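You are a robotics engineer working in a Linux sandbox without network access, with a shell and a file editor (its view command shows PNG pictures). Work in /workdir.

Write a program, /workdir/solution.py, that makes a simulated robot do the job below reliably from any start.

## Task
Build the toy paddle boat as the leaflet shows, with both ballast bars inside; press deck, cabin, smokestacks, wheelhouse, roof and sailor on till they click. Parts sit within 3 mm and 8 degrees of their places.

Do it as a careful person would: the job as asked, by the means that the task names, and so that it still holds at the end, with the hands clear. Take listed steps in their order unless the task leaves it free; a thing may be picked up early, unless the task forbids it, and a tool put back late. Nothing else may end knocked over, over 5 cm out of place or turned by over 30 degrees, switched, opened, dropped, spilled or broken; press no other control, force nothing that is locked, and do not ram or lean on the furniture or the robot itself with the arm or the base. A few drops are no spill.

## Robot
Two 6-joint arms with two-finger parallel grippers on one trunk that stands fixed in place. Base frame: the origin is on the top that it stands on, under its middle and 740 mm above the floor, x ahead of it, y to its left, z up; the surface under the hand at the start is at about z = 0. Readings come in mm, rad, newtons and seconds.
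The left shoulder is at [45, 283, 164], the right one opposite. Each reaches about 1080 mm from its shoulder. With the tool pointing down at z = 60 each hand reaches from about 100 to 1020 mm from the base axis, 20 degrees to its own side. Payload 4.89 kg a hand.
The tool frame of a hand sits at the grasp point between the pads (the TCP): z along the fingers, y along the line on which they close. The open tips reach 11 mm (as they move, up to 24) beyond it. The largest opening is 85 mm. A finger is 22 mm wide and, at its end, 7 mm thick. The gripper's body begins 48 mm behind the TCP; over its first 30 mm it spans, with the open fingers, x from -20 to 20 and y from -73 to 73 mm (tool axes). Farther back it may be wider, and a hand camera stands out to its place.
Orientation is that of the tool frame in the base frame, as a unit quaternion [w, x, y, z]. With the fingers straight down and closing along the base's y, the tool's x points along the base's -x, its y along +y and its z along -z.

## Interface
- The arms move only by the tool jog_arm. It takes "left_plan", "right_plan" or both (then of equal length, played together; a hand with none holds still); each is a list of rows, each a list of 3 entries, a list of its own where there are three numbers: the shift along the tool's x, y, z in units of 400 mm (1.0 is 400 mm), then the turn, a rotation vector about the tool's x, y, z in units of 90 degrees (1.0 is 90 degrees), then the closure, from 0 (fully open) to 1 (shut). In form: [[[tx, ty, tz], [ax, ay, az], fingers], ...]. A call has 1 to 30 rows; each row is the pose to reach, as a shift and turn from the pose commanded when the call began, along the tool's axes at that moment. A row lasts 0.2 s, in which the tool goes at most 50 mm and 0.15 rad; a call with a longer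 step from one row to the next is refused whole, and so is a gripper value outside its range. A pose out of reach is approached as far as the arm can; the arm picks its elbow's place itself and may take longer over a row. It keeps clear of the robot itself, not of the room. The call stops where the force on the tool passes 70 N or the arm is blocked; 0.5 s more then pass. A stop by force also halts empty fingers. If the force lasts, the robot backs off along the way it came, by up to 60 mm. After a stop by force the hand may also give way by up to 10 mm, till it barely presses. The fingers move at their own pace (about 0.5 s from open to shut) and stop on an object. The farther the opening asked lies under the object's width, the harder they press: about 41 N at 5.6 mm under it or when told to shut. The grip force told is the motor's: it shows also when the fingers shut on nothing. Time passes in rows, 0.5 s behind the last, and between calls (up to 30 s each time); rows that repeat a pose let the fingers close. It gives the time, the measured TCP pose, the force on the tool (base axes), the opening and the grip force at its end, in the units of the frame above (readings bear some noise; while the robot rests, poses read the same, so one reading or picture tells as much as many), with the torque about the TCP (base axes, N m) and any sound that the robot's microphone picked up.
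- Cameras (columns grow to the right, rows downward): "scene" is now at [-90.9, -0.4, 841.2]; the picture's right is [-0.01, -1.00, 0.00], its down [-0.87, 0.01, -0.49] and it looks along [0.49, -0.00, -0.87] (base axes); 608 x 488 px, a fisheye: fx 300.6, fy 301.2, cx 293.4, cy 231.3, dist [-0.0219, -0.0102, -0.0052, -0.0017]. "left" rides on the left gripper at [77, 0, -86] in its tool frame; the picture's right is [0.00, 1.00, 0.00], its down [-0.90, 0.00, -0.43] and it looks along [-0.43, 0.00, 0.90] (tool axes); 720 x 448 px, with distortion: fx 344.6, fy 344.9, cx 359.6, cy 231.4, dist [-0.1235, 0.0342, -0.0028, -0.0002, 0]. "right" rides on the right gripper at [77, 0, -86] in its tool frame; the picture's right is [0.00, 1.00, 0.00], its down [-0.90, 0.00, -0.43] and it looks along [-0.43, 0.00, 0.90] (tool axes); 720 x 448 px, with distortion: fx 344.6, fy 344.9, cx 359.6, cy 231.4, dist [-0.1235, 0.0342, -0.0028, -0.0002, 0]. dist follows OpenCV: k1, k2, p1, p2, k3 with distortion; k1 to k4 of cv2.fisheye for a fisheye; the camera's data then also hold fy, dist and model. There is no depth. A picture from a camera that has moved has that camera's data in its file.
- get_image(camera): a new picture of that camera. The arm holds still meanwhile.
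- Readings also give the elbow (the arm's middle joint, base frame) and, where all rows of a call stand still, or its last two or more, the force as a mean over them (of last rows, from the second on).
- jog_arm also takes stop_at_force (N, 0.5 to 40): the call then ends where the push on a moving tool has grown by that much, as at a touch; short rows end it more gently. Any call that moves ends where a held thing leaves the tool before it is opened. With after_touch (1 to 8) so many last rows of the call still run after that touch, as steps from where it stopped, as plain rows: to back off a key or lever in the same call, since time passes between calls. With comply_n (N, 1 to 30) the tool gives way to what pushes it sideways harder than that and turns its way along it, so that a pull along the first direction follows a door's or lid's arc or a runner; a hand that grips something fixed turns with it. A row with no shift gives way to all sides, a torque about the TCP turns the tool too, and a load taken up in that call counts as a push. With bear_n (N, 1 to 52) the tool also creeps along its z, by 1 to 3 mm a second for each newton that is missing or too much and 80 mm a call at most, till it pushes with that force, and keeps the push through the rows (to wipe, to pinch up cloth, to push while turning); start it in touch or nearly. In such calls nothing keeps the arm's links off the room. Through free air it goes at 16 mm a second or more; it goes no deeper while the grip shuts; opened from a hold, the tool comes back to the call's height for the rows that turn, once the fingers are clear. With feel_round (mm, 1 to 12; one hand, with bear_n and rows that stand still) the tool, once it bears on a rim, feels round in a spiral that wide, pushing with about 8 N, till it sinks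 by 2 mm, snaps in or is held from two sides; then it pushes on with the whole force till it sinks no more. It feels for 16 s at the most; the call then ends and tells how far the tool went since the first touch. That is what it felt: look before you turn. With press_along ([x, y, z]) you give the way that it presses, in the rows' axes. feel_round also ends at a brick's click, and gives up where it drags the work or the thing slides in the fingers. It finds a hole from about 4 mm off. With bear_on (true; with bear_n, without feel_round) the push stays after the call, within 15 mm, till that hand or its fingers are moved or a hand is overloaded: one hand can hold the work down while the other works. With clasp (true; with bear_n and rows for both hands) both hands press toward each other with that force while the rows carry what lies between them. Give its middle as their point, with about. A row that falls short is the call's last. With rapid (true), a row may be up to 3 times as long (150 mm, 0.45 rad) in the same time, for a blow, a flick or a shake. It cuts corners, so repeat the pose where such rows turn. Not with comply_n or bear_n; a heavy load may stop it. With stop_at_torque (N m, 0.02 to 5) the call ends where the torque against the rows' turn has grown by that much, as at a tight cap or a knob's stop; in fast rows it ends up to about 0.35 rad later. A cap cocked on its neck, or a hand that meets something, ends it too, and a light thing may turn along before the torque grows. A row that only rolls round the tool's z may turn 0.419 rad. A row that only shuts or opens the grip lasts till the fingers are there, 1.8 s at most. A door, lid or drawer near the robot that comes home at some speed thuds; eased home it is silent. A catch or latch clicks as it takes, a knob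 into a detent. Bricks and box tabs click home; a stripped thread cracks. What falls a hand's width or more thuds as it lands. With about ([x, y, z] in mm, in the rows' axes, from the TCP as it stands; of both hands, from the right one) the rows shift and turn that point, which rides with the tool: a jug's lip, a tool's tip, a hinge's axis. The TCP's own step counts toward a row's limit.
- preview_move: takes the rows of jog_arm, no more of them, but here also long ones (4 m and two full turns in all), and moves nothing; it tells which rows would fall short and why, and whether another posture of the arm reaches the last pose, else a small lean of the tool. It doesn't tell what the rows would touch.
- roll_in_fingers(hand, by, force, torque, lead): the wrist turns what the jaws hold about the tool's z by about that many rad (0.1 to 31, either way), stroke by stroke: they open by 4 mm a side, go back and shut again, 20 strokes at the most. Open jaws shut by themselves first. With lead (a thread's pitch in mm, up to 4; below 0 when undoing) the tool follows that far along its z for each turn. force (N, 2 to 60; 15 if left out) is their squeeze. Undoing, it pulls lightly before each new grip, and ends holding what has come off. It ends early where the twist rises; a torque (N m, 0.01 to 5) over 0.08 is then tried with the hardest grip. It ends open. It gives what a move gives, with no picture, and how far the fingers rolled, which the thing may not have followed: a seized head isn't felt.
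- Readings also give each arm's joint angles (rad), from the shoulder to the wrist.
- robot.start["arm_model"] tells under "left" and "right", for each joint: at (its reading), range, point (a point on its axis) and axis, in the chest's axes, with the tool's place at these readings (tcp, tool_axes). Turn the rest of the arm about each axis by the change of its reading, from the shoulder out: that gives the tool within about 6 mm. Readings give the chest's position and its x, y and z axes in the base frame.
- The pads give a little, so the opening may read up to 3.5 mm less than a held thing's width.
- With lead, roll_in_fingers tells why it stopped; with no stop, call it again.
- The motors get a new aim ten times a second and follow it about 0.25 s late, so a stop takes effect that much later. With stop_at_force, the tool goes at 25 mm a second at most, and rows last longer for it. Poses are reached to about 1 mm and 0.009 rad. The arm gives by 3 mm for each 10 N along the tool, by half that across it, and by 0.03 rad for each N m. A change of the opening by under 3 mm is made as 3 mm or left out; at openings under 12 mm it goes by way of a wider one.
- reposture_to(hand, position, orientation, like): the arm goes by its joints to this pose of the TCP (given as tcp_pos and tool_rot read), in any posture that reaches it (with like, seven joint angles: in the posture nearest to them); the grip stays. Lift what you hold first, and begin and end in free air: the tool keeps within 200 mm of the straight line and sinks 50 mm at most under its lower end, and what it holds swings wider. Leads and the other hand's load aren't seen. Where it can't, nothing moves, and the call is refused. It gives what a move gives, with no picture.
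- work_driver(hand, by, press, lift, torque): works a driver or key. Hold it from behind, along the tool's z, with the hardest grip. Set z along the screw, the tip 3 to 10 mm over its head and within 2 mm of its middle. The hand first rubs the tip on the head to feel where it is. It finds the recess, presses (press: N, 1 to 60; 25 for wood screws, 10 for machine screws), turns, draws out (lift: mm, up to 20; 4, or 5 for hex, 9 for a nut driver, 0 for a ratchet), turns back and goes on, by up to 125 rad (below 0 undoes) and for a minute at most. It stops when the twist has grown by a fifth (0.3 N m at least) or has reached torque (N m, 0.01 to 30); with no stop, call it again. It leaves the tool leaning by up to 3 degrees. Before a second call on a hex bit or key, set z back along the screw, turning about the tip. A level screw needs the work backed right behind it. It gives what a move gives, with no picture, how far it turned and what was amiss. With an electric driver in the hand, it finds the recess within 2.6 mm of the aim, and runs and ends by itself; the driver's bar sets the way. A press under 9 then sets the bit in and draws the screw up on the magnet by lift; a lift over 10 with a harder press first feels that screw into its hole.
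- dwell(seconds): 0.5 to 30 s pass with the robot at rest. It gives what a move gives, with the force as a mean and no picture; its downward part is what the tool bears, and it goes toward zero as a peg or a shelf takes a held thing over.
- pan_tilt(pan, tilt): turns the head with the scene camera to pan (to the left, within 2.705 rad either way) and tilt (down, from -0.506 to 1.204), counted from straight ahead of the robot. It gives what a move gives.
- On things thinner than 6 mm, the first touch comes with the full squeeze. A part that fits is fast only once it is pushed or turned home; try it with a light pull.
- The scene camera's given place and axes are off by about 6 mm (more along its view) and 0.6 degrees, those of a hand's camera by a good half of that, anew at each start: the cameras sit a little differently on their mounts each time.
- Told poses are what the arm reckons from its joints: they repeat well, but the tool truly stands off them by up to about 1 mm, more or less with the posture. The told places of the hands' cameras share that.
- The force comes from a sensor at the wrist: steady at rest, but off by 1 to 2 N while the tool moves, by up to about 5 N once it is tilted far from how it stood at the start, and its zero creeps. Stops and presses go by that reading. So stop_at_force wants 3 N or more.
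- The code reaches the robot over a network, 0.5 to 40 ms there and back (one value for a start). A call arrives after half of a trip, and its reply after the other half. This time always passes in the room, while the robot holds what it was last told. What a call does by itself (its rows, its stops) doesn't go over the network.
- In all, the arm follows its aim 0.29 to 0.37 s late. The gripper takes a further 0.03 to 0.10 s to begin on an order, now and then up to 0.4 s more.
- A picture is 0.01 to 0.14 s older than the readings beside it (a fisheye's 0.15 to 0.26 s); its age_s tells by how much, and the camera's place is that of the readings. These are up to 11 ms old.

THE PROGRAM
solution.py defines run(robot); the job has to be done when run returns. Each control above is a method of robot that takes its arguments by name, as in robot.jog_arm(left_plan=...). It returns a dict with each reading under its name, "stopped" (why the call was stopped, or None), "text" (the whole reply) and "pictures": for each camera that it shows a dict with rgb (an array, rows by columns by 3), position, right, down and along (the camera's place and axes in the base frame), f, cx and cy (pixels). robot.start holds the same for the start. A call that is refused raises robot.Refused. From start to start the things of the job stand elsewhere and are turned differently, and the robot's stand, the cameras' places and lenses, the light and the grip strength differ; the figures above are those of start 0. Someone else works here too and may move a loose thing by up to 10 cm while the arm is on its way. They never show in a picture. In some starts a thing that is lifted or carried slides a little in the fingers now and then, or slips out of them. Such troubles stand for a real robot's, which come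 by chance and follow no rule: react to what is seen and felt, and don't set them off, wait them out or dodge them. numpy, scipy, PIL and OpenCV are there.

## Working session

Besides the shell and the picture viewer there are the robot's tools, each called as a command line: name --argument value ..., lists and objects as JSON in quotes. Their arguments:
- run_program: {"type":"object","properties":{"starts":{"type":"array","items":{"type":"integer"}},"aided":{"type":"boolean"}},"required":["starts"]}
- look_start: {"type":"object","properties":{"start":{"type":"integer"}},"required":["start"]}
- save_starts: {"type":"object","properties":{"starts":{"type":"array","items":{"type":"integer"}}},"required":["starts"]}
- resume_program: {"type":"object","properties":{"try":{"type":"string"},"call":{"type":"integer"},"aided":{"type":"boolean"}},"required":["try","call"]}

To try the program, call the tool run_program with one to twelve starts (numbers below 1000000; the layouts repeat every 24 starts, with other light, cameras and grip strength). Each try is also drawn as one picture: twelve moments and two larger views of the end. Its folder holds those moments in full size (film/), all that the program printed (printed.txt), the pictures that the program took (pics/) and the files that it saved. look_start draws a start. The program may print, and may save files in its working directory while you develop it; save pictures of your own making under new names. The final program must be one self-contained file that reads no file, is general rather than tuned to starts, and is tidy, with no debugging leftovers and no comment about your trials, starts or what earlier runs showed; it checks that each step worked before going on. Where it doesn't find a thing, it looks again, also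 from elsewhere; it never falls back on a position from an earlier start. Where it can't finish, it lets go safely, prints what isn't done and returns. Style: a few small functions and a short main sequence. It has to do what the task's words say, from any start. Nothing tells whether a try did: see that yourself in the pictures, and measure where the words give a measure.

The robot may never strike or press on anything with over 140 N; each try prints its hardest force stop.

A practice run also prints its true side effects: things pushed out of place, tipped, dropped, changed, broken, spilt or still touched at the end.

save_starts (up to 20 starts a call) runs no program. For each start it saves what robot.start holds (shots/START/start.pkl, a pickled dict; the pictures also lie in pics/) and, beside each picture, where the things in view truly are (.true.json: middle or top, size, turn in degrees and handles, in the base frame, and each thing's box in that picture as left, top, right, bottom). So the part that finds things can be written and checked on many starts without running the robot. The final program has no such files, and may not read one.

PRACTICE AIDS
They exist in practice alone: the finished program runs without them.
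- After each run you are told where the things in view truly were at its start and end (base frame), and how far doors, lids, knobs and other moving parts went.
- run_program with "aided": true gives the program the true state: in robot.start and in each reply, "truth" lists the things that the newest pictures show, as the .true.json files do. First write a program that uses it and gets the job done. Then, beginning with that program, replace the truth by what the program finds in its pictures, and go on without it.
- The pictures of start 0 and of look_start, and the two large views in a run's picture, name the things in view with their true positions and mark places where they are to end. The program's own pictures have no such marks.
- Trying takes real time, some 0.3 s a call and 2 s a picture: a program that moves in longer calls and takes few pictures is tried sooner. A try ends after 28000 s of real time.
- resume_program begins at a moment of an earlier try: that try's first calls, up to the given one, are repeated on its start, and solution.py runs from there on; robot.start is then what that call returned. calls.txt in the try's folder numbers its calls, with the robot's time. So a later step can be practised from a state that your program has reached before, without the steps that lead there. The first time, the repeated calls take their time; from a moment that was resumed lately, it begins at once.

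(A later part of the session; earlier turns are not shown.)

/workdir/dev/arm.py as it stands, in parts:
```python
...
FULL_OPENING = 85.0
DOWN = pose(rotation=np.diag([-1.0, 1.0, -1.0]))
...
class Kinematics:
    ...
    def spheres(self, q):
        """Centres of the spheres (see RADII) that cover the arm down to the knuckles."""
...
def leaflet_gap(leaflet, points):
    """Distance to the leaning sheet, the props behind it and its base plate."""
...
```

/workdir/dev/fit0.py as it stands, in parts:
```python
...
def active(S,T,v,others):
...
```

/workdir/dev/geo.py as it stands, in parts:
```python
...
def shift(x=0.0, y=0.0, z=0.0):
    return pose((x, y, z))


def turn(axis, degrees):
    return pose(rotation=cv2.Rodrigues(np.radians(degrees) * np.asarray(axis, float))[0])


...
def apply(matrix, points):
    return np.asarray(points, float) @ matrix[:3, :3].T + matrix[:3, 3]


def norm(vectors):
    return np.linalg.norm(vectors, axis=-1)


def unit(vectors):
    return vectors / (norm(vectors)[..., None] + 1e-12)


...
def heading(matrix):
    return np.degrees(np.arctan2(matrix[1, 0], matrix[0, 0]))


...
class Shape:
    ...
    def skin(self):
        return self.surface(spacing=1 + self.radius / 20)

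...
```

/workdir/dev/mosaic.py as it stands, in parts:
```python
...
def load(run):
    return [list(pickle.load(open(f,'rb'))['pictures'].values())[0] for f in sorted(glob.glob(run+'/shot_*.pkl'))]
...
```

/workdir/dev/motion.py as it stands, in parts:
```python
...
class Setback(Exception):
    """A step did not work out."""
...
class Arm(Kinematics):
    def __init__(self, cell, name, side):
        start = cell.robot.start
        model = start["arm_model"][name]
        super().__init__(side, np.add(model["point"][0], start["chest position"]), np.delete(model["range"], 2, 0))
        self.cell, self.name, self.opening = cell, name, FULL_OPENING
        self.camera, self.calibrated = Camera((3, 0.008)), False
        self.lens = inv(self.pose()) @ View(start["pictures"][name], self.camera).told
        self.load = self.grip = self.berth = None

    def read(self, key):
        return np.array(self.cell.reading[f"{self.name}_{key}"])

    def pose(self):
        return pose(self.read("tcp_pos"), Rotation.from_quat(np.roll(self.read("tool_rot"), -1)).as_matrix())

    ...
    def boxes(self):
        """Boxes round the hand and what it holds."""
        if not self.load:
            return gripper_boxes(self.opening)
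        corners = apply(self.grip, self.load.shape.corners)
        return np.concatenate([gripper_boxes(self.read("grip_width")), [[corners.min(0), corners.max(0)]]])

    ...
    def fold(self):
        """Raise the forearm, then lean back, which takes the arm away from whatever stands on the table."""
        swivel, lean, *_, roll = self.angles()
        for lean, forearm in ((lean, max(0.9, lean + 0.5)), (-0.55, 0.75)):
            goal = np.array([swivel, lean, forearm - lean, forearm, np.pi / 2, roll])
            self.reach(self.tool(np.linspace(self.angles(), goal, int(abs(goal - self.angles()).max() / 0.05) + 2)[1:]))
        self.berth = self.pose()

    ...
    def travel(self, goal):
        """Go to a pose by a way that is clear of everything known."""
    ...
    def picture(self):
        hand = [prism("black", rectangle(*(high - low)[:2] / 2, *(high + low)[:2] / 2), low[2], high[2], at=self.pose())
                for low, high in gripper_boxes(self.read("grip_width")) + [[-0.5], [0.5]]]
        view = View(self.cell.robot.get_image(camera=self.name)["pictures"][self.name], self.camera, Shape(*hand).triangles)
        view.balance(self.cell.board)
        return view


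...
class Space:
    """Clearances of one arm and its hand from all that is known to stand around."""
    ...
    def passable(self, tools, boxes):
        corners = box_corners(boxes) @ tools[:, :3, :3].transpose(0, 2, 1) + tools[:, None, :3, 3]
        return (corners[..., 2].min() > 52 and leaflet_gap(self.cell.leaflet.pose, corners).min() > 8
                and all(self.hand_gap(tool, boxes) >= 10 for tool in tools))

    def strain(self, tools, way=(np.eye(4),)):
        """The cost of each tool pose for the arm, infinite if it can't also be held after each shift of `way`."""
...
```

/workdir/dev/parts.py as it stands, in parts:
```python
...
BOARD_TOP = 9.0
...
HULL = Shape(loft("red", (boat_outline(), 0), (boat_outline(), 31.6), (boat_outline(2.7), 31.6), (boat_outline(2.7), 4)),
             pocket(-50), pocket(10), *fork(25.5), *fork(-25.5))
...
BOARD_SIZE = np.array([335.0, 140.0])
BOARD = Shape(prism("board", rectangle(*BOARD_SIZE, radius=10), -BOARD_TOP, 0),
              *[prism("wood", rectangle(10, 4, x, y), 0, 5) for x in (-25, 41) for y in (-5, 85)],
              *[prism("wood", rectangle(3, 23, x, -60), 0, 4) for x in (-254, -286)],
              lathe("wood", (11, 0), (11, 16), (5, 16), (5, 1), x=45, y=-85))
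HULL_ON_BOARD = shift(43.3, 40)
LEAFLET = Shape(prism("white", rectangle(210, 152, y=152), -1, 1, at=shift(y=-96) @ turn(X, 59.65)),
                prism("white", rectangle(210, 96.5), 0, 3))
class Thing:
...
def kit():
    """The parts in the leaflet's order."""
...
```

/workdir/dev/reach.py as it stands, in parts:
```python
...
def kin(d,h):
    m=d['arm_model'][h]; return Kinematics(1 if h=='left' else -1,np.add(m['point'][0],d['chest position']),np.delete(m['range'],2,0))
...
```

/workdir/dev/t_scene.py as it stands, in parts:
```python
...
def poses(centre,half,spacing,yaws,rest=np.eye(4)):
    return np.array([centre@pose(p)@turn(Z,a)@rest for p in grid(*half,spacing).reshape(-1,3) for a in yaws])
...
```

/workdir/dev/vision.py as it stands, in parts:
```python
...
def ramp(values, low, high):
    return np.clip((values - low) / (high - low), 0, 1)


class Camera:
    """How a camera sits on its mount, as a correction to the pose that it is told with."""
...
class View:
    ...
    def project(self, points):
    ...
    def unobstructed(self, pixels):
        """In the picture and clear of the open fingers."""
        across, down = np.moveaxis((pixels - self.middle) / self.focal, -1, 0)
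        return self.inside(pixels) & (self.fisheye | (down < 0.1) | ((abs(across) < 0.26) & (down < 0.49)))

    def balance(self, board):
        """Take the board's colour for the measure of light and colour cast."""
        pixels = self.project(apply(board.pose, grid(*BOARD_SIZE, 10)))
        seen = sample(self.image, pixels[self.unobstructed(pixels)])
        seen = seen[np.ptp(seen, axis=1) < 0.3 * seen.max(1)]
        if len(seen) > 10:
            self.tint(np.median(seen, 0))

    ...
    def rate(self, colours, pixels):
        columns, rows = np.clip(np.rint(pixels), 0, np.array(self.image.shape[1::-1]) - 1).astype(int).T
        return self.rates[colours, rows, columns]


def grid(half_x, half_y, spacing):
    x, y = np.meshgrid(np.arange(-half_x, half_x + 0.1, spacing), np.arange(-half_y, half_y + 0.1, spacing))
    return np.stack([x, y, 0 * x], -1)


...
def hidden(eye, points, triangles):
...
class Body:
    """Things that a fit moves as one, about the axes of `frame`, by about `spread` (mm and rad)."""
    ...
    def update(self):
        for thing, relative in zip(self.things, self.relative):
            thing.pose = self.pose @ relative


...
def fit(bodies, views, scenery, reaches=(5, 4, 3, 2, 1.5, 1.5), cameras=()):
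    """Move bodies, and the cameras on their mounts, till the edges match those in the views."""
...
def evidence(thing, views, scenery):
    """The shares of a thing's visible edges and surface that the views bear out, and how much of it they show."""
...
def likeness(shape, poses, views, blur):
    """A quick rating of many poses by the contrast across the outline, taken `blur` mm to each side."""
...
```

```bash
cd /workdir/dev; cat > cell.py <<'EOF'
from motion import *

# ---------------------------------------------------------------- the robot and what it knows

ON_THE_LEVEL = (20, 20, 0.01, 1e-4, 1e-4, 0.2)


def poses_round(frame, half_size, spacing, yaws, rest=np.eye(4)):
    spots = np.array([frame @ pose(spot) for spot in grid(*half_size, spacing).reshape(-1, 3)])
    return (spots[:, None] @ np.array([turn(Z, yaw) @ rest for yaw in yaws])).reshape(-1, 4, 4)


def best_of(thing, poses, views, blur):
    thing.pose = poses[likeness(thing.shape, poses, views, blur).argmax()]


class Cell:
    def __init__(self, robot):
        self.robot, self.reading = robot, robot.start
        self.random, self.restlessness = np.random.default_rng(0), 0
        self.hull, self.board, self.leaflet = Thing("hull", HULL), Thing("board", BOARD), Thing("leaflet", LEAFLET)
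        self.parts, self.leaflet_margin = kit(), 40
        self.arms, self.active = [Arm(self, "left", 1), Arm(self, "right", -1)], None
        self.overview = None

    def scenery(self):
        return [thing for thing in (self.board, self.leaflet, self.hull, *self.parts) if thing.pose is not None]

    def boat(self):
        return [self.hull, *(part for part in self.parts if part.seat is not None)]

    def floor(self, points, overhang=0):
        """The height of the board or the table under points."""
        return BOARD_TOP * (abs(apply(inv(self.board.pose), points)[..., :2]) < BOARD_SIZE + overhang).all(-1)

    def use(self, arm):
        """Only one arm is out at a time."""
        if self.active not in (None, arm):
            self.active.travel(self.active.berth)
        self.active = arm
        if not arm.calibrated:
            self.calibrate(arm)

    def switching_cost(self, arm):
        return (8 if self.active not in (None, arm) else 0) + (0 if arm.calibrated else 4)

    def viewpoint(self, arm, points, distance, slant, unlike):
        """The best tool pose for a picture of the points, with its cost."""
        target, ray = points.mean(0), turn(Y, -14)[:3, 2]
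        ranges = distance * np.array([1, 1.3, 1.7])
        leans = [np.eye(4)] + [turn(Z, way) @ turn(Y, lean) @ turn(Z, -way) for lean in (15, 30) for way in range(0, 360, 45)]
        turned = (np.array(leans)[:, None] @ np.array([turn(Z, yaw) @ DOWN for yaw in range(0, 360, 30)])).reshape(-1, 4, 4)
        tools = np.vstack([pose(target) @ turned @ pose(-arm.lens[:3, 3] - far * ray) for far in ranges])
        space = Space(self, arm)
        cameras = tools @ arm.lens
        x, y, z = np.einsum("pji,pnj->ipn", cameras[:, :3, :3], points - cameras[:, None, :3, 3])
        framed = (abs(x) < 1.05 * z) & (y > -0.66 * z) & ((y < 0.09 * z) | ((abs(x) < 0.25 * z) & (y < 0.47 * z)))
        steepness = np.degrees(np.arccos(-tools[:, 2, :3] @ ray))
        cost = (space.strain(tools) + 60 * (1 - framed.mean(1)) + np.repeat([0, 7, 16], len(turned))
                + 0.3 * abs(steepness - slant) + 10 * (1 + tools[:, 2, 2]))
        for view in unlike:
            cost += 12 * ramp(unit(cameras[:, :2, 3] - target[:2]) @ unit(view.pose[:2, 3] - target[:2]), -0.3, 1)
            cost += 8 * ramp(cameras[:, :3, 0] @ view.pose[:3, 0], -0.3, 1)
        blinds = np.vstack([apply(thing.pose, thing.shape.triangles) for thing in (self.leaflet, *self.boat())])
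        best = np.inf, None
        for k in np.argsort(cost):
            if cost[k] >= best[0]:
                break
            if space.passable(tools[k:k + 1], arm.boxes()):
                total = cost[k] + 40 * hidden(cameras[k, :3, 3], points, blinds).mean()
                best = min(best, (total, tools[k]), key=first)
        return best

    def look(self, points, distance, slant=20, unlike=(), arm=None):
        """Take a picture of the points from about this distance and angle, and from another side than `unlike`."""
        options = [(cost + self.switching_cost(each), each, tool) for each in ([arm] if arm else self.arms)
                   for cost, tool in [self.viewpoint(each, points, distance, slant, unlike)]]
        cost, arm, tool = min(options, key=first)
        if np.isinf(cost):
            raise Setback("no arm can take the picture")
        self.use(arm)
        arm.opening = FULL_OPENING
        arm.travel(tool)
        return arm.picture()

    def orient(self):
        """Find hull, board and leaflet with the scene camera."""
        camera = Camera((6, 0.012))
        for pan in (0, 0.5, -0.5):
            self.reading = self.robot.pan_tilt(pan=pan, tilt=1.05)
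            self.reading = self.robot.dwell(seconds=0.5)
            view = self.overview = View(self.robot.get_image(camera="scene")["pictures"]["scene"], camera)
            spot = seeds(HULL, [view], grid(600, 750, 5) + (450, 0, 25))[0]
            best_of(self.hull, poses_round(shift(*spot[:2], BOARD_TOP), (18, 18), 9, range(0, 360, 8), shift(5)), [view], 6)
            fit([Body([self.hull], ON_THE_LEVEL)], [view], [], (3, 2, 2, 1.5))
            self.board.pose = self.hull.pose @ inv(HULL_ON_BOARD)
            view.balance(self.board)
            fit([Body([self.hull, self.board], ON_THE_LEVEL)], [view], [self.hull], (5, 4, 3, 2, 1.5))
            behind = self.board.pose @ shift(0, 310, -BOARD_TOP)
            best_of(self.leaflet, poses_round(behind, (210, 105), 15, range(-32, 33, 4)), [view], 10)
            fit([Body([self.leaflet], ON_THE_LEVEL)], [view], [])
            if evidence(self.hull, [view], [])[1] > 0.75 and evidence(self.leaflet, [view], [])[0] > 0.45:
                return
        raise Setback("the hull or the leaflet is not in sight")

    def calibrate(self, arm):
        """Measure how the hand's camera sits on its mount, from pictures of the hull taken from all round."""
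        arm.calibrated, views = True, []
        for distance in (300, 220, 220, 220):
            views.append(self.look(apply(self.hull.pose, grid(110, 40, 20) + (-20, 0, 33)), distance, 20, views, arm))
            if len(views) == 1:
                best_of(self.hull, poses_round(self.hull.pose, (40, 40), 5, (-3, 0, 3)), views, 4)
                if self.leaflet_margin > 20:
                    self.board.pose = self.hull.pose @ inv(HULL_ON_BOARD)
            fit([Body(self.boat(), ON_THE_LEVEL)], views, self.scenery(), (10, 7, 5, 3, 2, 2, 1.5), [arm.camera])
            log(arm.name, "calib", np.round(arm.camera.correction * [1, 1, 1, 1e3, 1e3, 1e3], 2), self.hull.pose[:3, 3], heading(self.hull.pose), evidence(self.hull, views, self.scenery()))
        return views

    def survey(self):
        """Pictures of the board and the table round it."""
        views = [self.look(apply(self.board.pose, grid(140, 180, 30) + (x, -30, 15)), 400, 10) for x in (-270, 0, 270)]
        fit([Body([self.board], ON_THE_LEVEL)], views, self.scenery(), (10, 7, 5, 3, 2, 1.5))
        return views


def first(option):
    return option[0]


def seeds(shape, views, spots, count=4):
    """The spots of a grid round which the views show most of a shape's main colour."""
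    colour = np.bincount(shape.skin[2]).argmax()
    pixels = [view.project(spots) for view in views]
    seen = [view.unobstructed(p) for view, p in zip(views, pixels)]
    rates = sum(view.rate(colour, p) * s for view, p, s in zip(views, pixels, seen)) / np.maximum(sum(seen), 1)
    rates = cv2.GaussianBlur(np.float32(rates), (0, 0), 0.3 * shape.radius / norm(spots[0, 1] - spots[0, 0]))
    peaks = np.flatnonzero((rates >= cv2.dilate(rates, np.ones((7, 7)))) & (rates > 0.1))
    return spots.reshape(-1, 3)[peaks[np.argsort(-rates.flat[peaks])][:count]]


def log(*words):
    with open("log.txt", "a") as file:
        print(*words, file=file)
EOF
python3 - <<'EOF'
s=open('/workdir/dev/vision.py').read()
s=s.replace('''        columns, rows = np.clip(np.rint(pixels), 0, np.array(self.image.shape[1::-1]) - 1).astype(int).T
        return self.rates[colours, rows, columns]''','''        whole = np.clip(np.rint(pixels), 0, np.array(self.image.shape[1::-1]) - 1).astype(int)
        return self.rates[colours, whole[..., 1], whole[..., 0]]''')
open('/workdir/dev/vision.py','w').write(s)
EOF
cat > spy.py <<'EOF'
"""Development wrapper round the robot: logs calls, keeps truth and pictures."""
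import pickle,time,numpy as np
SKIP=('t:','left_','right_','chest','head','left joints','right joints')
class Spy:
    def __init__(s,robot):
        s.r=robot; s.start=robot.start; s.Refused=robot.Refused; s.last=robot.start; s.n=0; s.pics=0; s.truth=robot.start.get('truth',[]); s.extra={}
        s.t0=time.time()
    def __getattr__(s,name):
        def call(**kw):
            r=getattr(s.r,name)(**kw); s.n+=1
            if r.get('truth'): s.truth=r['truth']
            if name=='get_image':
                s.pics+=1
                p=dict(r['pictures'][kw['camera']]); p['truth']=r.get('truth'); p['cam']=kw['camera']; p['call']=s.n
                p['read']={k:v for k,v in s.last.items() if k not in('pictures','truth','arm_model','text')}
                p.update(s.extra); pickle.dump(p,open(f'v_{s.pics:03d}.pkl','wb'))
                line=f'picture {s.pics} {kw["camera"]}'
            else:
                s.last=r; h='left' if 'left_plan' in kw else 'right'
                rows=kw.get(h+'_plan',[])
                line=f'{name} {h[0]}{len(rows)} {({k:v for k,v in kw.items() if "plan" not in k}) or ""} t={r["t"]:.0f} {np.round(r[h+"_tcp_pos"],1)} F={np.round(r[h+"_force"],1)} w={r[h+"_grip_width"]} g={r[h+"_grasp_force"]} '+' | '.join(l for l in r['text'].split('\n') if l and not l.startswith(SKIP))
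            with open('log.txt','a') as f: print(f'  #{s.n} [{time.time()-s.t0:.0f}s]',line,file=f)
            return r
        return call
EOF
cat > ../solution.py <<'EOF'
import sys,pickle,glob,json
sys.path.insert(0,'/workdir/dev')
from cell import *
from spy import Spy
np.set_printoptions(precision=2, suppress=True, linewidth=160)
def run(robot):
    robot=Spy(robot)
    cell=Cell(robot)
    for a in cell.arms: a.fold()
    cell.orient()
    truth=robot.truth
    robot.extra={'stage':'survey'}
    views=cell.survey()
    for t in truth:
        if any(n in t['name'] for n in ('board','leaflet','hull')): continue
        vs=[]
        robot.extra={'stage':t['name'],'aim':t['centre']}
        for k in range(2):
            try: vs.append(cell.look(np.array(t['centre'])+grid(30,30,30).reshape(-1,3),190,28,vs))
            except Setback as e: print(t['name'],e)
    pickle.dump(dict(hull=cell.hull.pose,board=cell.board.pose,leaflet=cell.leaflet.pose,cams={a.name:a.camera.correction for a in cell.arms},truth=truth),open('state.pkl','wb'))
EOF
sed -i 's/target, ray = points.mean(0), turn/points = points.reshape(-1, 3)\n        target, ray = points.mean(0), turn/' cell.py
```

```text
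(no output)
```

run_program --starts '[0,12]' --aided true

```text
start 0: the program ran to its end; ended at 245 s after 90 calls; force stops 0; side effects: none; picture: runs/011_start0/film.png
truly, at the start (base frame, mm): steel ballast bar middle [642.0, -125.0, 16.0], turned -140.0 degrees; steel ballast bar middle [648.0, -190.0, 16.0], turned 100.0 degrees; paddle wheel middle [660.0, -380.0, 28.0], turned 90.0 degrees; toy life ring middle [584.0, -280.0, 14.0], turned -169.0 degrees; boat mast middle [685.0, -65.0, 42.0], turned 90.0 degrees; boat deck middle [515.0, -329.0, 22.0], turned 90.0 degrees; boat cabin middle [753.0, 166.0, 25.0], turned -147.0 degrees; boat smokestack middle [732.0, -139.0, 17.0], turned 54.0 degrees; boat smokestack middle [493.0, 179.0, 17.0], turned 46.0 degrees; boat wheelhouse middle [569.0, 69.0, 25.0], turned -178.0 degrees; wheelhouse roof middle [642.0, 189.0, 14.0], turned -168.0 degrees; toy sailor middle [640.0, -56.0, 17.0], turned -103.0 degrees; paddle boat work board middle [600.0, -110.0, 13.0], turned 90.0 degrees; paddle boat hull middle [560.0, -89.0, 25.0], turned 90.0 degrees
truly, at the end (base frame, mm): steel ballast bar middle [644.0, -126.0, 16.0], turned -140.0 degrees; steel ballast bar middle [650.0, -191.0, 16.0], turned 100.0 degrees; paddle wheel middle [661.0, -382.0, 28.0], turned 90.0 degrees; toy life ring middle [585.0, -281.0, 14.0], turned -169.0 degrees; boat mast middle [687.0, -66.0, 42.0], turned 94.0 degrees; boat deck middle [516.0, -330.0, 22.0], turned 90.0 degrees; boat cabin middle [756.0, 164.0, 25.0], turned -147.0 degrees; boat smokestack middle [734.0, -140.0, 17.0], turned 52.0 degrees; boat smokestack middle [496.0, 178.0, 17.0], turned 45.0 degrees; boat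 wheelhouse middle [571.0, 68.0, 25.0], turned -178.0 degrees; wheelhouse roof middle [645.0, 188.0, 14.0], turned -168.0 degrees; toy sailor middle [642.0, -57.0, 18.0], turned -103.0 degrees; paddle boat hull middle [562.0, -89.0, 25.0], turned 90.0 degrees; paddle boat work board middle [602.0, -111.0, 13.0], turned 90.0 degrees; paddle boat leaflet middle [297.0, -71.0, 133.0], turned 82.0 degrees

start 12: the program ran to its end; ended at 201 s after 79 calls; force stops 0; side effects: none; picture: runs/011_start12/film.png
truly, at the start (base frame, mm): steel ballast bar middle [223.0, -175.0, 16.0], turned -173.0 degrees; steel ballast bar middle [163.0, -120.0, 16.0], turned 93.0 degrees; paddle wheel middle [127.0, -241.0, 28.0], turned 45.0 degrees; toy life ring middle [324.0, -61.0, 14.0], turned 63.0 degrees; boat mast middle [368.0, -35.0, 42.0], turned 45.0 degrees; boat deck middle [61.0, -102.0, 22.0], turned 45.0 degrees; boat cabin middle [500.0, 161.0, 27.0], turned -90.0 degrees; boat smokestack middle [337.0, 24.0, 17.0], turned 129.0 degrees; boat smokestack middle [333.0, 288.0, 8.0], turned 11.0 degrees; boat wheelhouse middle [444.0, 113.0, 25.0], turned 138.0 degrees; wheelhouse roof middle [584.0, 234.0, 5.0], turned 118.0 degrees; toy sailor middle [462.0, -41.0, 8.0], turned -61.0 degrees; paddle boat leaflet middle [151.0, 244.0, 133.0], turned 52.0 degrees; paddle boat hull middle [263.0, 36.0, 25.0], turned 45.0 degrees; paddle boat work board middle [276.0, -7.0, 13.0], turned 45.0 degrees
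truly, at the end (base frame, mm): steel ballast bar middle [223.0, -175.0, 16.0], turned -173.0 degrees; steel ballast bar middle [163.0, -120.0, 16.0], turned 93.0 degrees; paddle wheel middle [127.0, -241.0, 28.0], turned 45.0 degrees; toy life ring middle [324.0, -61.0, 14.0], turned 63.0 degrees; boat mast middle [368.0, -35.0, 42.0], turned 45.0 degrees; boat deck middle [61.0, -102.0, 22.0], turned 45.0 degrees; boat cabin middle [500.0, 161.0, 27.0], turned -90.0 degrees; boat smokestack middle [337.0, 24.0, 17.0], turned 129.0 degrees; boat smokestack middle [333.0, 288.0, 8.0], turned 11.0 degrees; boat wheelhouse middle [444.0, 113.0, 25.0], turned 138.0 degrees; wheelhouse roof middle [584.0, 234.0, 5.0], turned 118.0 degrees; toy sailor middle [462.0, -41.0, 8.0], turned -61.0 degrees; paddle boat work board middle [276.0, -7.0, 13.0], turned 45.0 degrees; paddle boat hull middle [263.0, 36.0, 25.0], turned 45.0 degrees; paddle boat leaflet middle [151.0, 244.0, 133.0], turned 52.0 degrees
```

```bash
cd /workdir/runs/011_start0; cut -c1-170 log.txt | head -60; python3 -c "
import pickle,glob
for f in sorted(glob.glob('v_*.pkl')):
    p=pickle.load(open(f,'rb')); print(f[2:5],p['cam'][0],[t['centre'][:2] for t in p['truth'] if 'board' in t['name']],p['read']['chest position'],end='; ')
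"
```

```text
  #1 [3s] jog_arm l17  t=4 [557.  232.9 576.9] F=[ 0.1  0.2 -0.1] w=85.2 g=0.1 
  #2 [5s] jog_arm l17  t=8 [190.3 271.6 571. ] F=[0.7 0.1 0. ] w=85.2 g=0.1 
  #3 [7s] jog_arm r18  t=13 [ 534.3 -372.   587.2] F=[ 0.1  0.4 -0.4] w=85.2 g=0.1 
  #4 [9s] jog_arm r14  t=16 [ 227.1 -315.3  572.4] F=[0.4 0.1 0.3] w=85.2 g=0.0 
  #5 [10s] pan_tilt r0 {'pan': 0, 'tilt': 1.05} t=17 [ 227.2 -315.4  571.7] F=[0.4 0.2 0.5] w=85.2 g=0.1 
  #6 [10s] dwell r0 {'seconds': 0.5} t=18 [ 227.2 -315.4  571.7] F=[ 0.2  0.1 -0.1] w=85.2 g=0.0 
  #7 [11s] picture 1 scene
  #8 [22s] jog_arm r30  t=30 [522.  -55.1 286.9] F=[-1.1 -0.1  0.1] w=85.2 g=0.0 
  #9 [23s] jog_arm r5  t=32 [572.  -13.4 239.6] F=[-1.1  0.   0.3] w=85.2 g=0.0 
  #10 [23s] picture 2 right
right calib [-1.07  1.76 -3.6   1.25 -4.24 -2.41] [556.72 -71.21   9.  ] 89.89022682821705 (np.float64(0.7762851053557893), np.float64(0.9982209740615473), np.float64(0.9
  #11 [28s] jog_arm r30  t=39 [542.7 -94.1 181.1] F=[1.  0.5 0.1] w=85.2 g=0.0 
  #12 [30s] jog_arm r7  t=42 [ 536.8 -112.6  167.7] F=[ 1.   1.  -0.1] w=85.2 g=0.1 
  #13 [30s] picture 3 right
right calib [-6.6   2.54 -2.25 -4.19 17.8   5.44] [560.   -67.82   9.  ] 88.89556522948207 (np.float64(0.4008988708428133), np.float64(0.9703815660978619), np.float64(0.9
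  #14 [32s] jog_arm r10  t=45 [535.6 -55.4 163.7] F=[-1.3 -0.3  0.2] w=85.2 g=0.0 
  #15 [33s] picture 4 right
right calib [ 1.61  4.39 -3.38 -2.86 -1.66  2.21] [560.51 -67.23   9.  ] 89.75224296451208 (np.float64(0.7839195516176671), np.float64(0.9990607940135144), np.float64(0.9
  #16 [38s] jog_arm r30  t=52 [ 575.8 -109.3  164.7] F=[0.5 0.6 0. ] w=85.2 g=0.1 
  #17 [39s] jog_arm r6  t=54 [ 584.2 -119.5  163.4] F=[ 0.5  0.4 -0.4] w=85.2 g=0.0 
  #18 [40s] picture 5 right
right calib [ 1.49  4.17 -3.29 -3.53 -0.89 -1.09] [560.55 -67.12   9.  ] 89.9761515086946 (np.float64(0.7792709189173928), np.float64(0.9987187377295007), np.float64(0.95
  #19 [42s] jog_arm r16  t=58 [ 632.5 -346.1  325.4] F=[ 0.3  0.3 -0.3] w=85.2 g=0.2 
  #20 [43s] picture 6 right
  #21 [45s] jog_arm r10  t=62 [ 571.5 -156.3  318.4] F=[ 1.1 -1.   0.6] w=85.2 g=0.1 
  #22 [46s] picture 7 right
  #23 [48s] jog_arm r14  t=66 [575.7 114.  319.7] F=[ 0.9 -0.6  0.6] w=85.2 g=0.0 
  #24 [49s] picture 8 right
  #25 [51s] jog_arm r11  t=69 [ 627.2 -125.7  116.6] F=[-1.4  0.4  0.3] w=85.2 g=0.1 
  #26 [52s] picture 9 right
  #27 [56s] jog_arm r29  t=76 [ 653.6 -143.2  115.8] F=[-0.1 -0.3  0.8] w=85.2 g=0.1 
  #28 [57s] picture 10 right
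  #29 [59s] jog_arm r6  t=79 [ 648.5 -205.9  117.1] F=[ 0.2 -0.9  0.9] w=85.2 g=0.0 
  #30 [60s] picture 11 right
  #31 [64s] jog_arm r30  t=86 [ 634.8 -190.7  116.1] F=[ 0.4  0.  -0.4] w=85.2 g=0.1 
  #32 [65s] jog_arm r4  t=87 [ 632.7 -189.8  117.3] F=[ 0.6 -0.2 -0.4] w=85.2 g=0.1 
  #33 [65s] picture 12 right
  #34 [68s] jog_arm r18  t=92 [ 641.6 -319.8  108.9] F=[-1.3 -0.6  1. ] w=85.2 g=0.1 
  #35 [69s] picture 13 right
  #36 [72s] jog_arm r18  t=97 [ 633.3 -318.   104. ] F=[-2.   0.9 -0.4] w=85.2 g=0.0 
  #37 [72s] picture 14 right
  #38 [74s] jog_arm r10  t=100 [ 569.  -279.2  115.9] F=[ 1.   0.2 -1.1] w=85.2 g=0.1 
  #39 [75s] picture 15 right
  #40 [79s] jog_arm r30  t=107 [ 596.5 -261.5  113.1] F=[-0.9 -1.2  0.6] w=85.2 g=0.1 
  #41 [80s] picture 16 right
  #42 [81s] jog_arm r8  t=110 [685.  -49.2 142.9] F=[-0.2 -1.5  0.9] w=85.2 g=0.1 
  #43 [82s] picture 17 right
  #44 [86s] jog_arm r28  t=116 [658.5 -75.7 139.8] F=[ 1.   0.8 -0.5] w=85.2 g=0.1 
  #45 [86s] picture 18 right
  #46 [89s] jog_arm r10  t=120 [ 513.8 -313.2  122.4] F=[ 0.1  1.9 -1.4] w=85.2 g=0.0 
  #47 [89s] picture 19 right
  #48 [93s] jog_arm r27  t=126 [ 515.  -313.2  122.3] F=[-0.1 -1.1  1.4] w=85.2 g=0.0 
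  #49 [93s] picture 20 right
  #50 [97s] jog_arm r30  t=134 [642.9  18.1 107.2] F=[-0.2 -1.8  1.2] w=85.2 g=0.0 
  #51 [99s] jog_arm r11  t=136 [691.5 138.9 102.1] F=[-0.1 -2.2  1.4] w=85.2 g=0.0 
  #52 [100s] picture 21 right
  #53 [104s] jog_arm r30  t=144 [480.9 -68.1 315. ] F=[ 0.1 -0.6  0.6] w=85.2 g=0.0 
  #54 [108s] jog_arm r30  t=150 [ 269.4 -273.9  529.7] F=[0.  0.6 0.1] w=85.2 g=0.1 
  #55 [109s] jog_arm r6  t=152 [ 227.  -315.3  573. ] F=[ 0.1  0.5 -0.6] w=85.2 g=0.0 
  #56 [112s] jog_arm l27  t=158 [565.5 -35.8 241.9] F=[0.  0.6 0.9] w=85.2 g=0.0 
001 s [] [0.1, 0.2, 163.8]; 002 r [[600.0, -110.0]] [0.1, 0.2, 163.8]; 003 r [[600.0, -110.0]] [0.1, 0.2, 163.8]; 004 r [[600.0, -110.0]] [0.1, 0.2, 163.8]; 005 r [[600.0, -110.0]] [0.1, 0.2, 163.8]; 006 r [[600.0, -110.0]] [0.1, 0.2, 163.8]; 007 r [[600.0, -110.0]] [0.1, 0.2, 163.8]; 008 r [[600.0, -110.0]] [0.1, 0.2, 163.8]; 009 r [[600.0, -110.0]] [0.1, 0.2, 163.8]; 010 r [[600.0, -110.0]] [0.1, 0.2, 163.8]; 011 r [[600.0, -110.0]] [0.1, 0.2, 163.8]; 012 r [[600.0, -110.0]] [0.1, 0.2, 163.8]; 013 r [[600.0, -110.0]] [0.1, 0.2, 163.8]; 014 r [[600.0, -110.0]] [0.1, 0.2, 163.8]; 015 r [[600.0, -110.0]] [0.1, 0.2, 163.8]; 016 r [[600.0, -110.0]] [0.1, 0.2, 163.8]; 017 r [[600.0, -110.0]] [0.1, 0.2, 163.8]; 018 r [[600.0, -110.0]] [0.1, 0.2, 163.8]; 019 r [[600.0, -110.0]] [0.1, 0.2, 163.8]; 020 r [[600.0, -110.0]] [0.1, 0.2, 163.8]; 021 r [[600.0, -110.0]] [0.1, 0.2, 163.8]; 022 l [[600.0, -110.0]] [0.1, 0.2, 163.8]; 023 l [[600.0, -110.0]] [0.1, 0.2, 163.8]; 024 l [[600.0, -110.0]] [0.1, 0.2, 163.8]; 025 l [[600.0, -110.0]] [0.1, 0.2, 163.8]; 026 l [[600.0, -110.0]] [0.1, 0.2, 163.8]; 027 l [[601.0, -111.0]] [0.1, 0.2, 163.8]; 028 l [[602.0, -111.0]] [0.1, 0.2, 163.8]; 029 l [[602.0, -111.0]] [0.1, 0.2, 163.8]; 030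 l [[602.0, -111.0]] [0.1, 0.2, 163.8]; 031 l [[602.0, -111.0]] [0.1, 0.2, 163.8]; 032 l [[602.0, -111.0]] [0.1, 0.2, 163.8]; 033 l [[602.0, -111.0]] [0.1, 0.2, 163.8]; 034 l [[602.0, -111.0]] [0.1, 0.2, 163.8]; 035 l [[602.0, -111.0]] [0.1, 0.2, 163.8]; 036 l [[602.0, -111.0]] [0.1, 0.2, 163.8]; 
```

View /workdir/runs/011_start0/film.png

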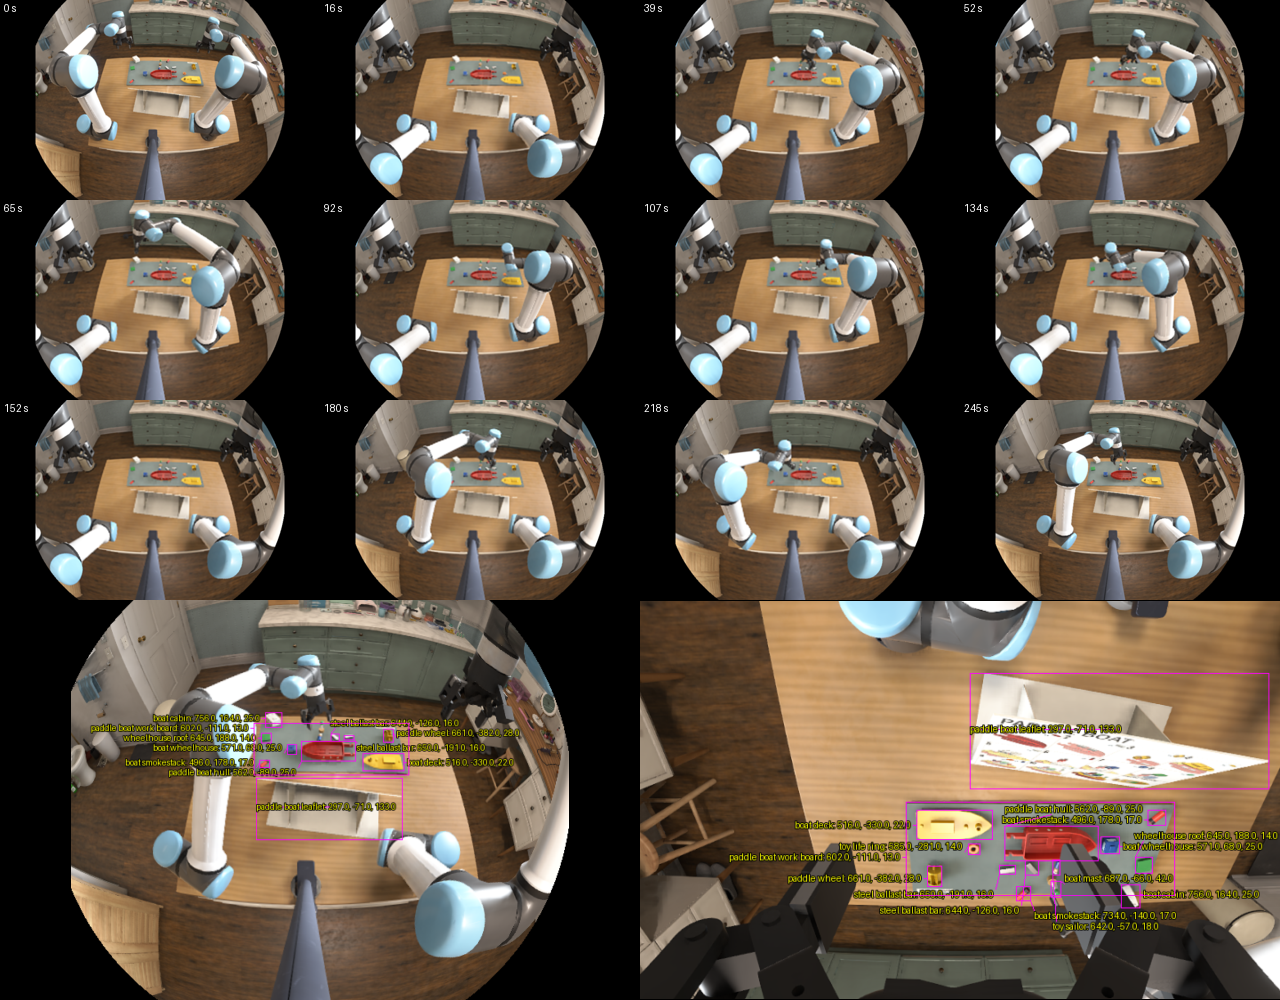

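```bash
cd /workdir/runs/011_start0; cut -c1-200 log.txt | sed -n 62,90p; cd /workdir/dev; python3 -c "
from cell import *
import pickle,glob
np.set_printoptions(precision=2, suppress=True, linewidth=160)
d=pickle.load(open('/workdir/shots/0/start.pkl','rb'))
from reach import kin
k=kin(d,'left'); L=shift(297,-71)@turn(Z,82)
st=pickle.load(open('/workdir/runs/011_start0/state.pkl','rb')); print(st['leaflet'][:3,3],heading(st['leaflet']))
for i in range(22,37):
    p=pickle.load(open(f'/workdir/runs/011_start0/v_{i:03d}.pkl','rb')); q=np.delete(p['read']['left_joint angles'],2)
    print(i,q,(leaflet_gap(L,k.spheres(q))-k.RADII).min().round(),[(t['name'][-6:],t['centre'],t['yaw']) for t in p['truth'] if t['name'][-4:] in('flet','hull','oard')])
"
```

```text
  #58 [113s] picture 22 left
left calib [-0.94  1.53 -3.08  4.35 -3.39 -2.93] [557.18 -66.58   9.  ] 90.07429869812216 (np.float64(0.7488774105665479), np.float64(0.9984407403103547), np.float64(0.9180672268907563))
  #59 [118s] jog_arm l30  t=167 [ 538.5 -105.5  176.9] F=[0.2 0.1 0.4] w=85.2 g=0.0 
  #60 [119s] jog_arm l6  t=169 [ 533.5 -118.8  165.3] F=[-0.4  0.2 -0.6] w=85.2 g=0.0 
  #61 [119s] picture 23 left
left calib [-4.64  8.78 -3.2  24.53 10.09 -4.45] [557.92 -65.41   9.  ] 89.790271488154 (np.float64(0.5057114578500702), np.float64(0.9901698937377219), np.float64(0.9515418502202643))
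  #62 [122s] jog_arm l15  t=173 [534.  -51.9 164.9] F=[-0.1  0.6  0.5] w=85.2 g=0.0 
  #63 [122s] picture 24 left
left calib [-3.53  4.71 -2.05  6.67  6.06  5.78] [559.99 -65.4    9.  ] 89.71115768240831 (np.float64(0.7408378429918483), np.float64(0.9976605873136657), np.float64(0.9515418502202643))
  #64 [127s] jog_arm l30  t=180 [569.4 -99.6 164.8] F=[-0.5  0.   0.2] w=85.2 g=0.2 
  #65 [129s] jog_arm l12  t=183 [ 583.7 -119.4  164.8] F=[-0.8  0.5 -0.2] w=85.2 g=0.1 
  #66 [130s] picture 25 left
left calib [-0.9   2.77 -1.98 -0.41 -2.21  1.82] [560.23 -65.71   9.  ] 89.94051121239923 (np.float64(0.7406603185129862), np.float64(0.9971623869023771), np.float64(0.9508928571428571))
  #67 [132s] jog_arm l15  t=187 [752.9 171.1 127.8] F=[-0.5 -0.2  0. ] w=85.2 g=0.0 
  #68 [133s] picture 26 left
  #69 [136s] jog_arm l15  t=192 [712.5 -76.   98.6] F=[-6.2 11.6  4.3] w=85.7 g=0.7 
  #70 [138s] jog_arm l1  t=192 [713.7 -77.8  99.1] F=[-6.7 13.4  5.4] w=85.7 g=0.0 
  #71 [139s] picture 27 left
  #72 [148s] jog_arm l30  t=200 [ 708.1 -101.7  104.9] F=[0.3 0.7 1. ] w=85.2 g=0.0 
  #73 [152s] jog_arm l23  t=205 [ 700.9 -112.8  111.6] F=[-0.2  0.4  1.3] w=85.2 g=0.0 
  #74 [153s] picture 28 left
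  #75 [155s] jog_arm l12  t=208 [492.4 164.3 118.1] F=[ 0.6 -0.2  0.4] w=85.2 g=0.1 
  #76 [155s] picture 29 left
  #77 [159s] jog_arm l26  t=215 [501.5 181.5 119.6] F=[0.  0.3 0.5] w=85.2 g=0.1 
  #78 [160s] picture 30 left
  #79 [162s] jog_arm l10  t=218 [568.6  53.2 126.7] F=[ 0.   0.6 -0.1] w=85.2 g=0.1 
  #80 [163s] picture 31 left
  #81 [167s] jog_arm l28  t=225 [569.   54.1 127.6] F=[-0.1 -0.2  0.2] w=85.2 g=0.2 
  #82 [168s] picture 32 left
[309.97 -50.73  -0.  ] 80.67681129146276
22 [0.45 0.35 1.48 1.95 1.33 0.46] 199.0 [('t hull', [560.0, -89.0, 25.0], 90.0), (' board', [600.0, -110.0, 13.0], 90.0), ('eaflet', [297.0, -71.0, 133.0], 82.0)]
23 [ 0.73  0.69  1.07  1.59  1.77 -2.4 ] 119.0 [('t hull', [560.0, -89.0, 25.0], 90.0), (' board', [600.0, -110.0, 13.0], 90.0), ('eaflet', [297.0, -71.0, 133.0], 82.0)]
24 [ 0.5   0.39  1.64  2.15  1.34 -2.62] 163.0 [('t hull', [560.0, -89.0, 25.0], 90.0), (' board', [600.0, -110.0, 13.0], 90.0), ('eaflet', [297.0, -71.0, 133.0], 82.0)]
25 [0.69 0.78 0.92 1.53 1.77 0.7 ] 88.0 [('t hull', [560.0, -89.0, 25.0], 90.0), (' board', [600.0, -110.0, 13.0], 90.0), ('eaflet', [297.0, -71.0, 133.0], 82.0)]
26 [0.24 0.7  1.18 1.82 1.82 1.82] 106.0 [('t hull', [560.0, -89.0, 25.0], 90.0), (' board', [600.0, -110.0, 13.0], 90.0)]
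27 [0.43 0.72 1.46 2.66 1.4  1.52] 100.0 [(' board', [601.0, -111.0, 13.0], 90.0), ('t hull', [561.0, -89.0, 25.0], 90.0), ('eaflet', [297.0, -71.0, 133.0], 82.0)]
28 [ 0.46  0.82  1.06  2.    1.33 -2.67] 78.0 [(' board', [602.0, -111.0, 13.0], 90.0), ('t hull', [562.0, -89.0, 25.0], 90.0), ('eaflet', [297.0, -71.0, 133.0], 82.0)]
29 [ 0.23  0.25  1.85  1.85  1.51 -2.4 ] 119.0 [('t hull', [562.0, -89.0, 25.0], 90.0), ('eaflet', [297.0, -71.0, 133.0], 82.0), (' board', [602.0, -111.0, 13.0], 90.0)]
30 [ 0.15  0.06  2.22  2.49  1.42 -0.36] 95.0 [('t hull', [562.0, -89.0, 25.0], 90.0), ('eaflet', [297.0, -71.0, 133.0], 82.0), (' board', [602.0, -111.0, 13.0], 90.0)]
31 [ 0.46  0.35  1.84  2.42  1.69 -0.08] 108.0 [('t hull', [562.0, -89.0, 25.0], 90.0), (' board', [602.0, -111.0, 13.0], 90.0), ('eaflet', [297.0, -71.0, 133.0], 82.0)]
32 [ 0.37  0.5   1.46  1.72  1.48 -2.26] 156.0 [('t hull', [562.0, -89.0, 25.0], 90.0), (' board', [602.0, -111.0, 13.0], 90.0), ('eaflet', [297.0, -71.0, 133.0], 82.0)]
33 [ 0.17  0.55  1.43  1.71  1.52 -2.45] 135.0 [('t hull', [562.0, -89.0, 25.0], 90.0), (' board', [602.0, -111.0, 13.0], 90.0), ('eaflet', [297.0, -71.0, 133.0], 82.0)]
34 [ 0.21  0.36  1.86  2.48  1.62 -0.33] 162.0 [('t hull', [562.0, -89.0, 25.0], 90.0), (' board', [602.0, -111.0, 13.0], 90.0), ('eaflet', [297.0, -71.0, 133.0], 82.0)]
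35 [0.57 0.64 1.39 2.25 1.71 0.04] 121.0 [(' board', [602.0, -111.0, 13.0], 90.0), ('t hull', [562.0, -89.0, 25.0], 90.0), ('eaflet', [297.0, -71.0, 133.0], 82.0)]
36 [ 0.43  0.69  1.22  1.81  1.33 -2.2 ] 107.0 [('t hull', [562.0, -89.0, 25.0], 90.0), (' board', [602.0, -111.0, 13.0], 90.0), ('eaflet', [297.0, -71.0, 133.0], 82.0)]
```

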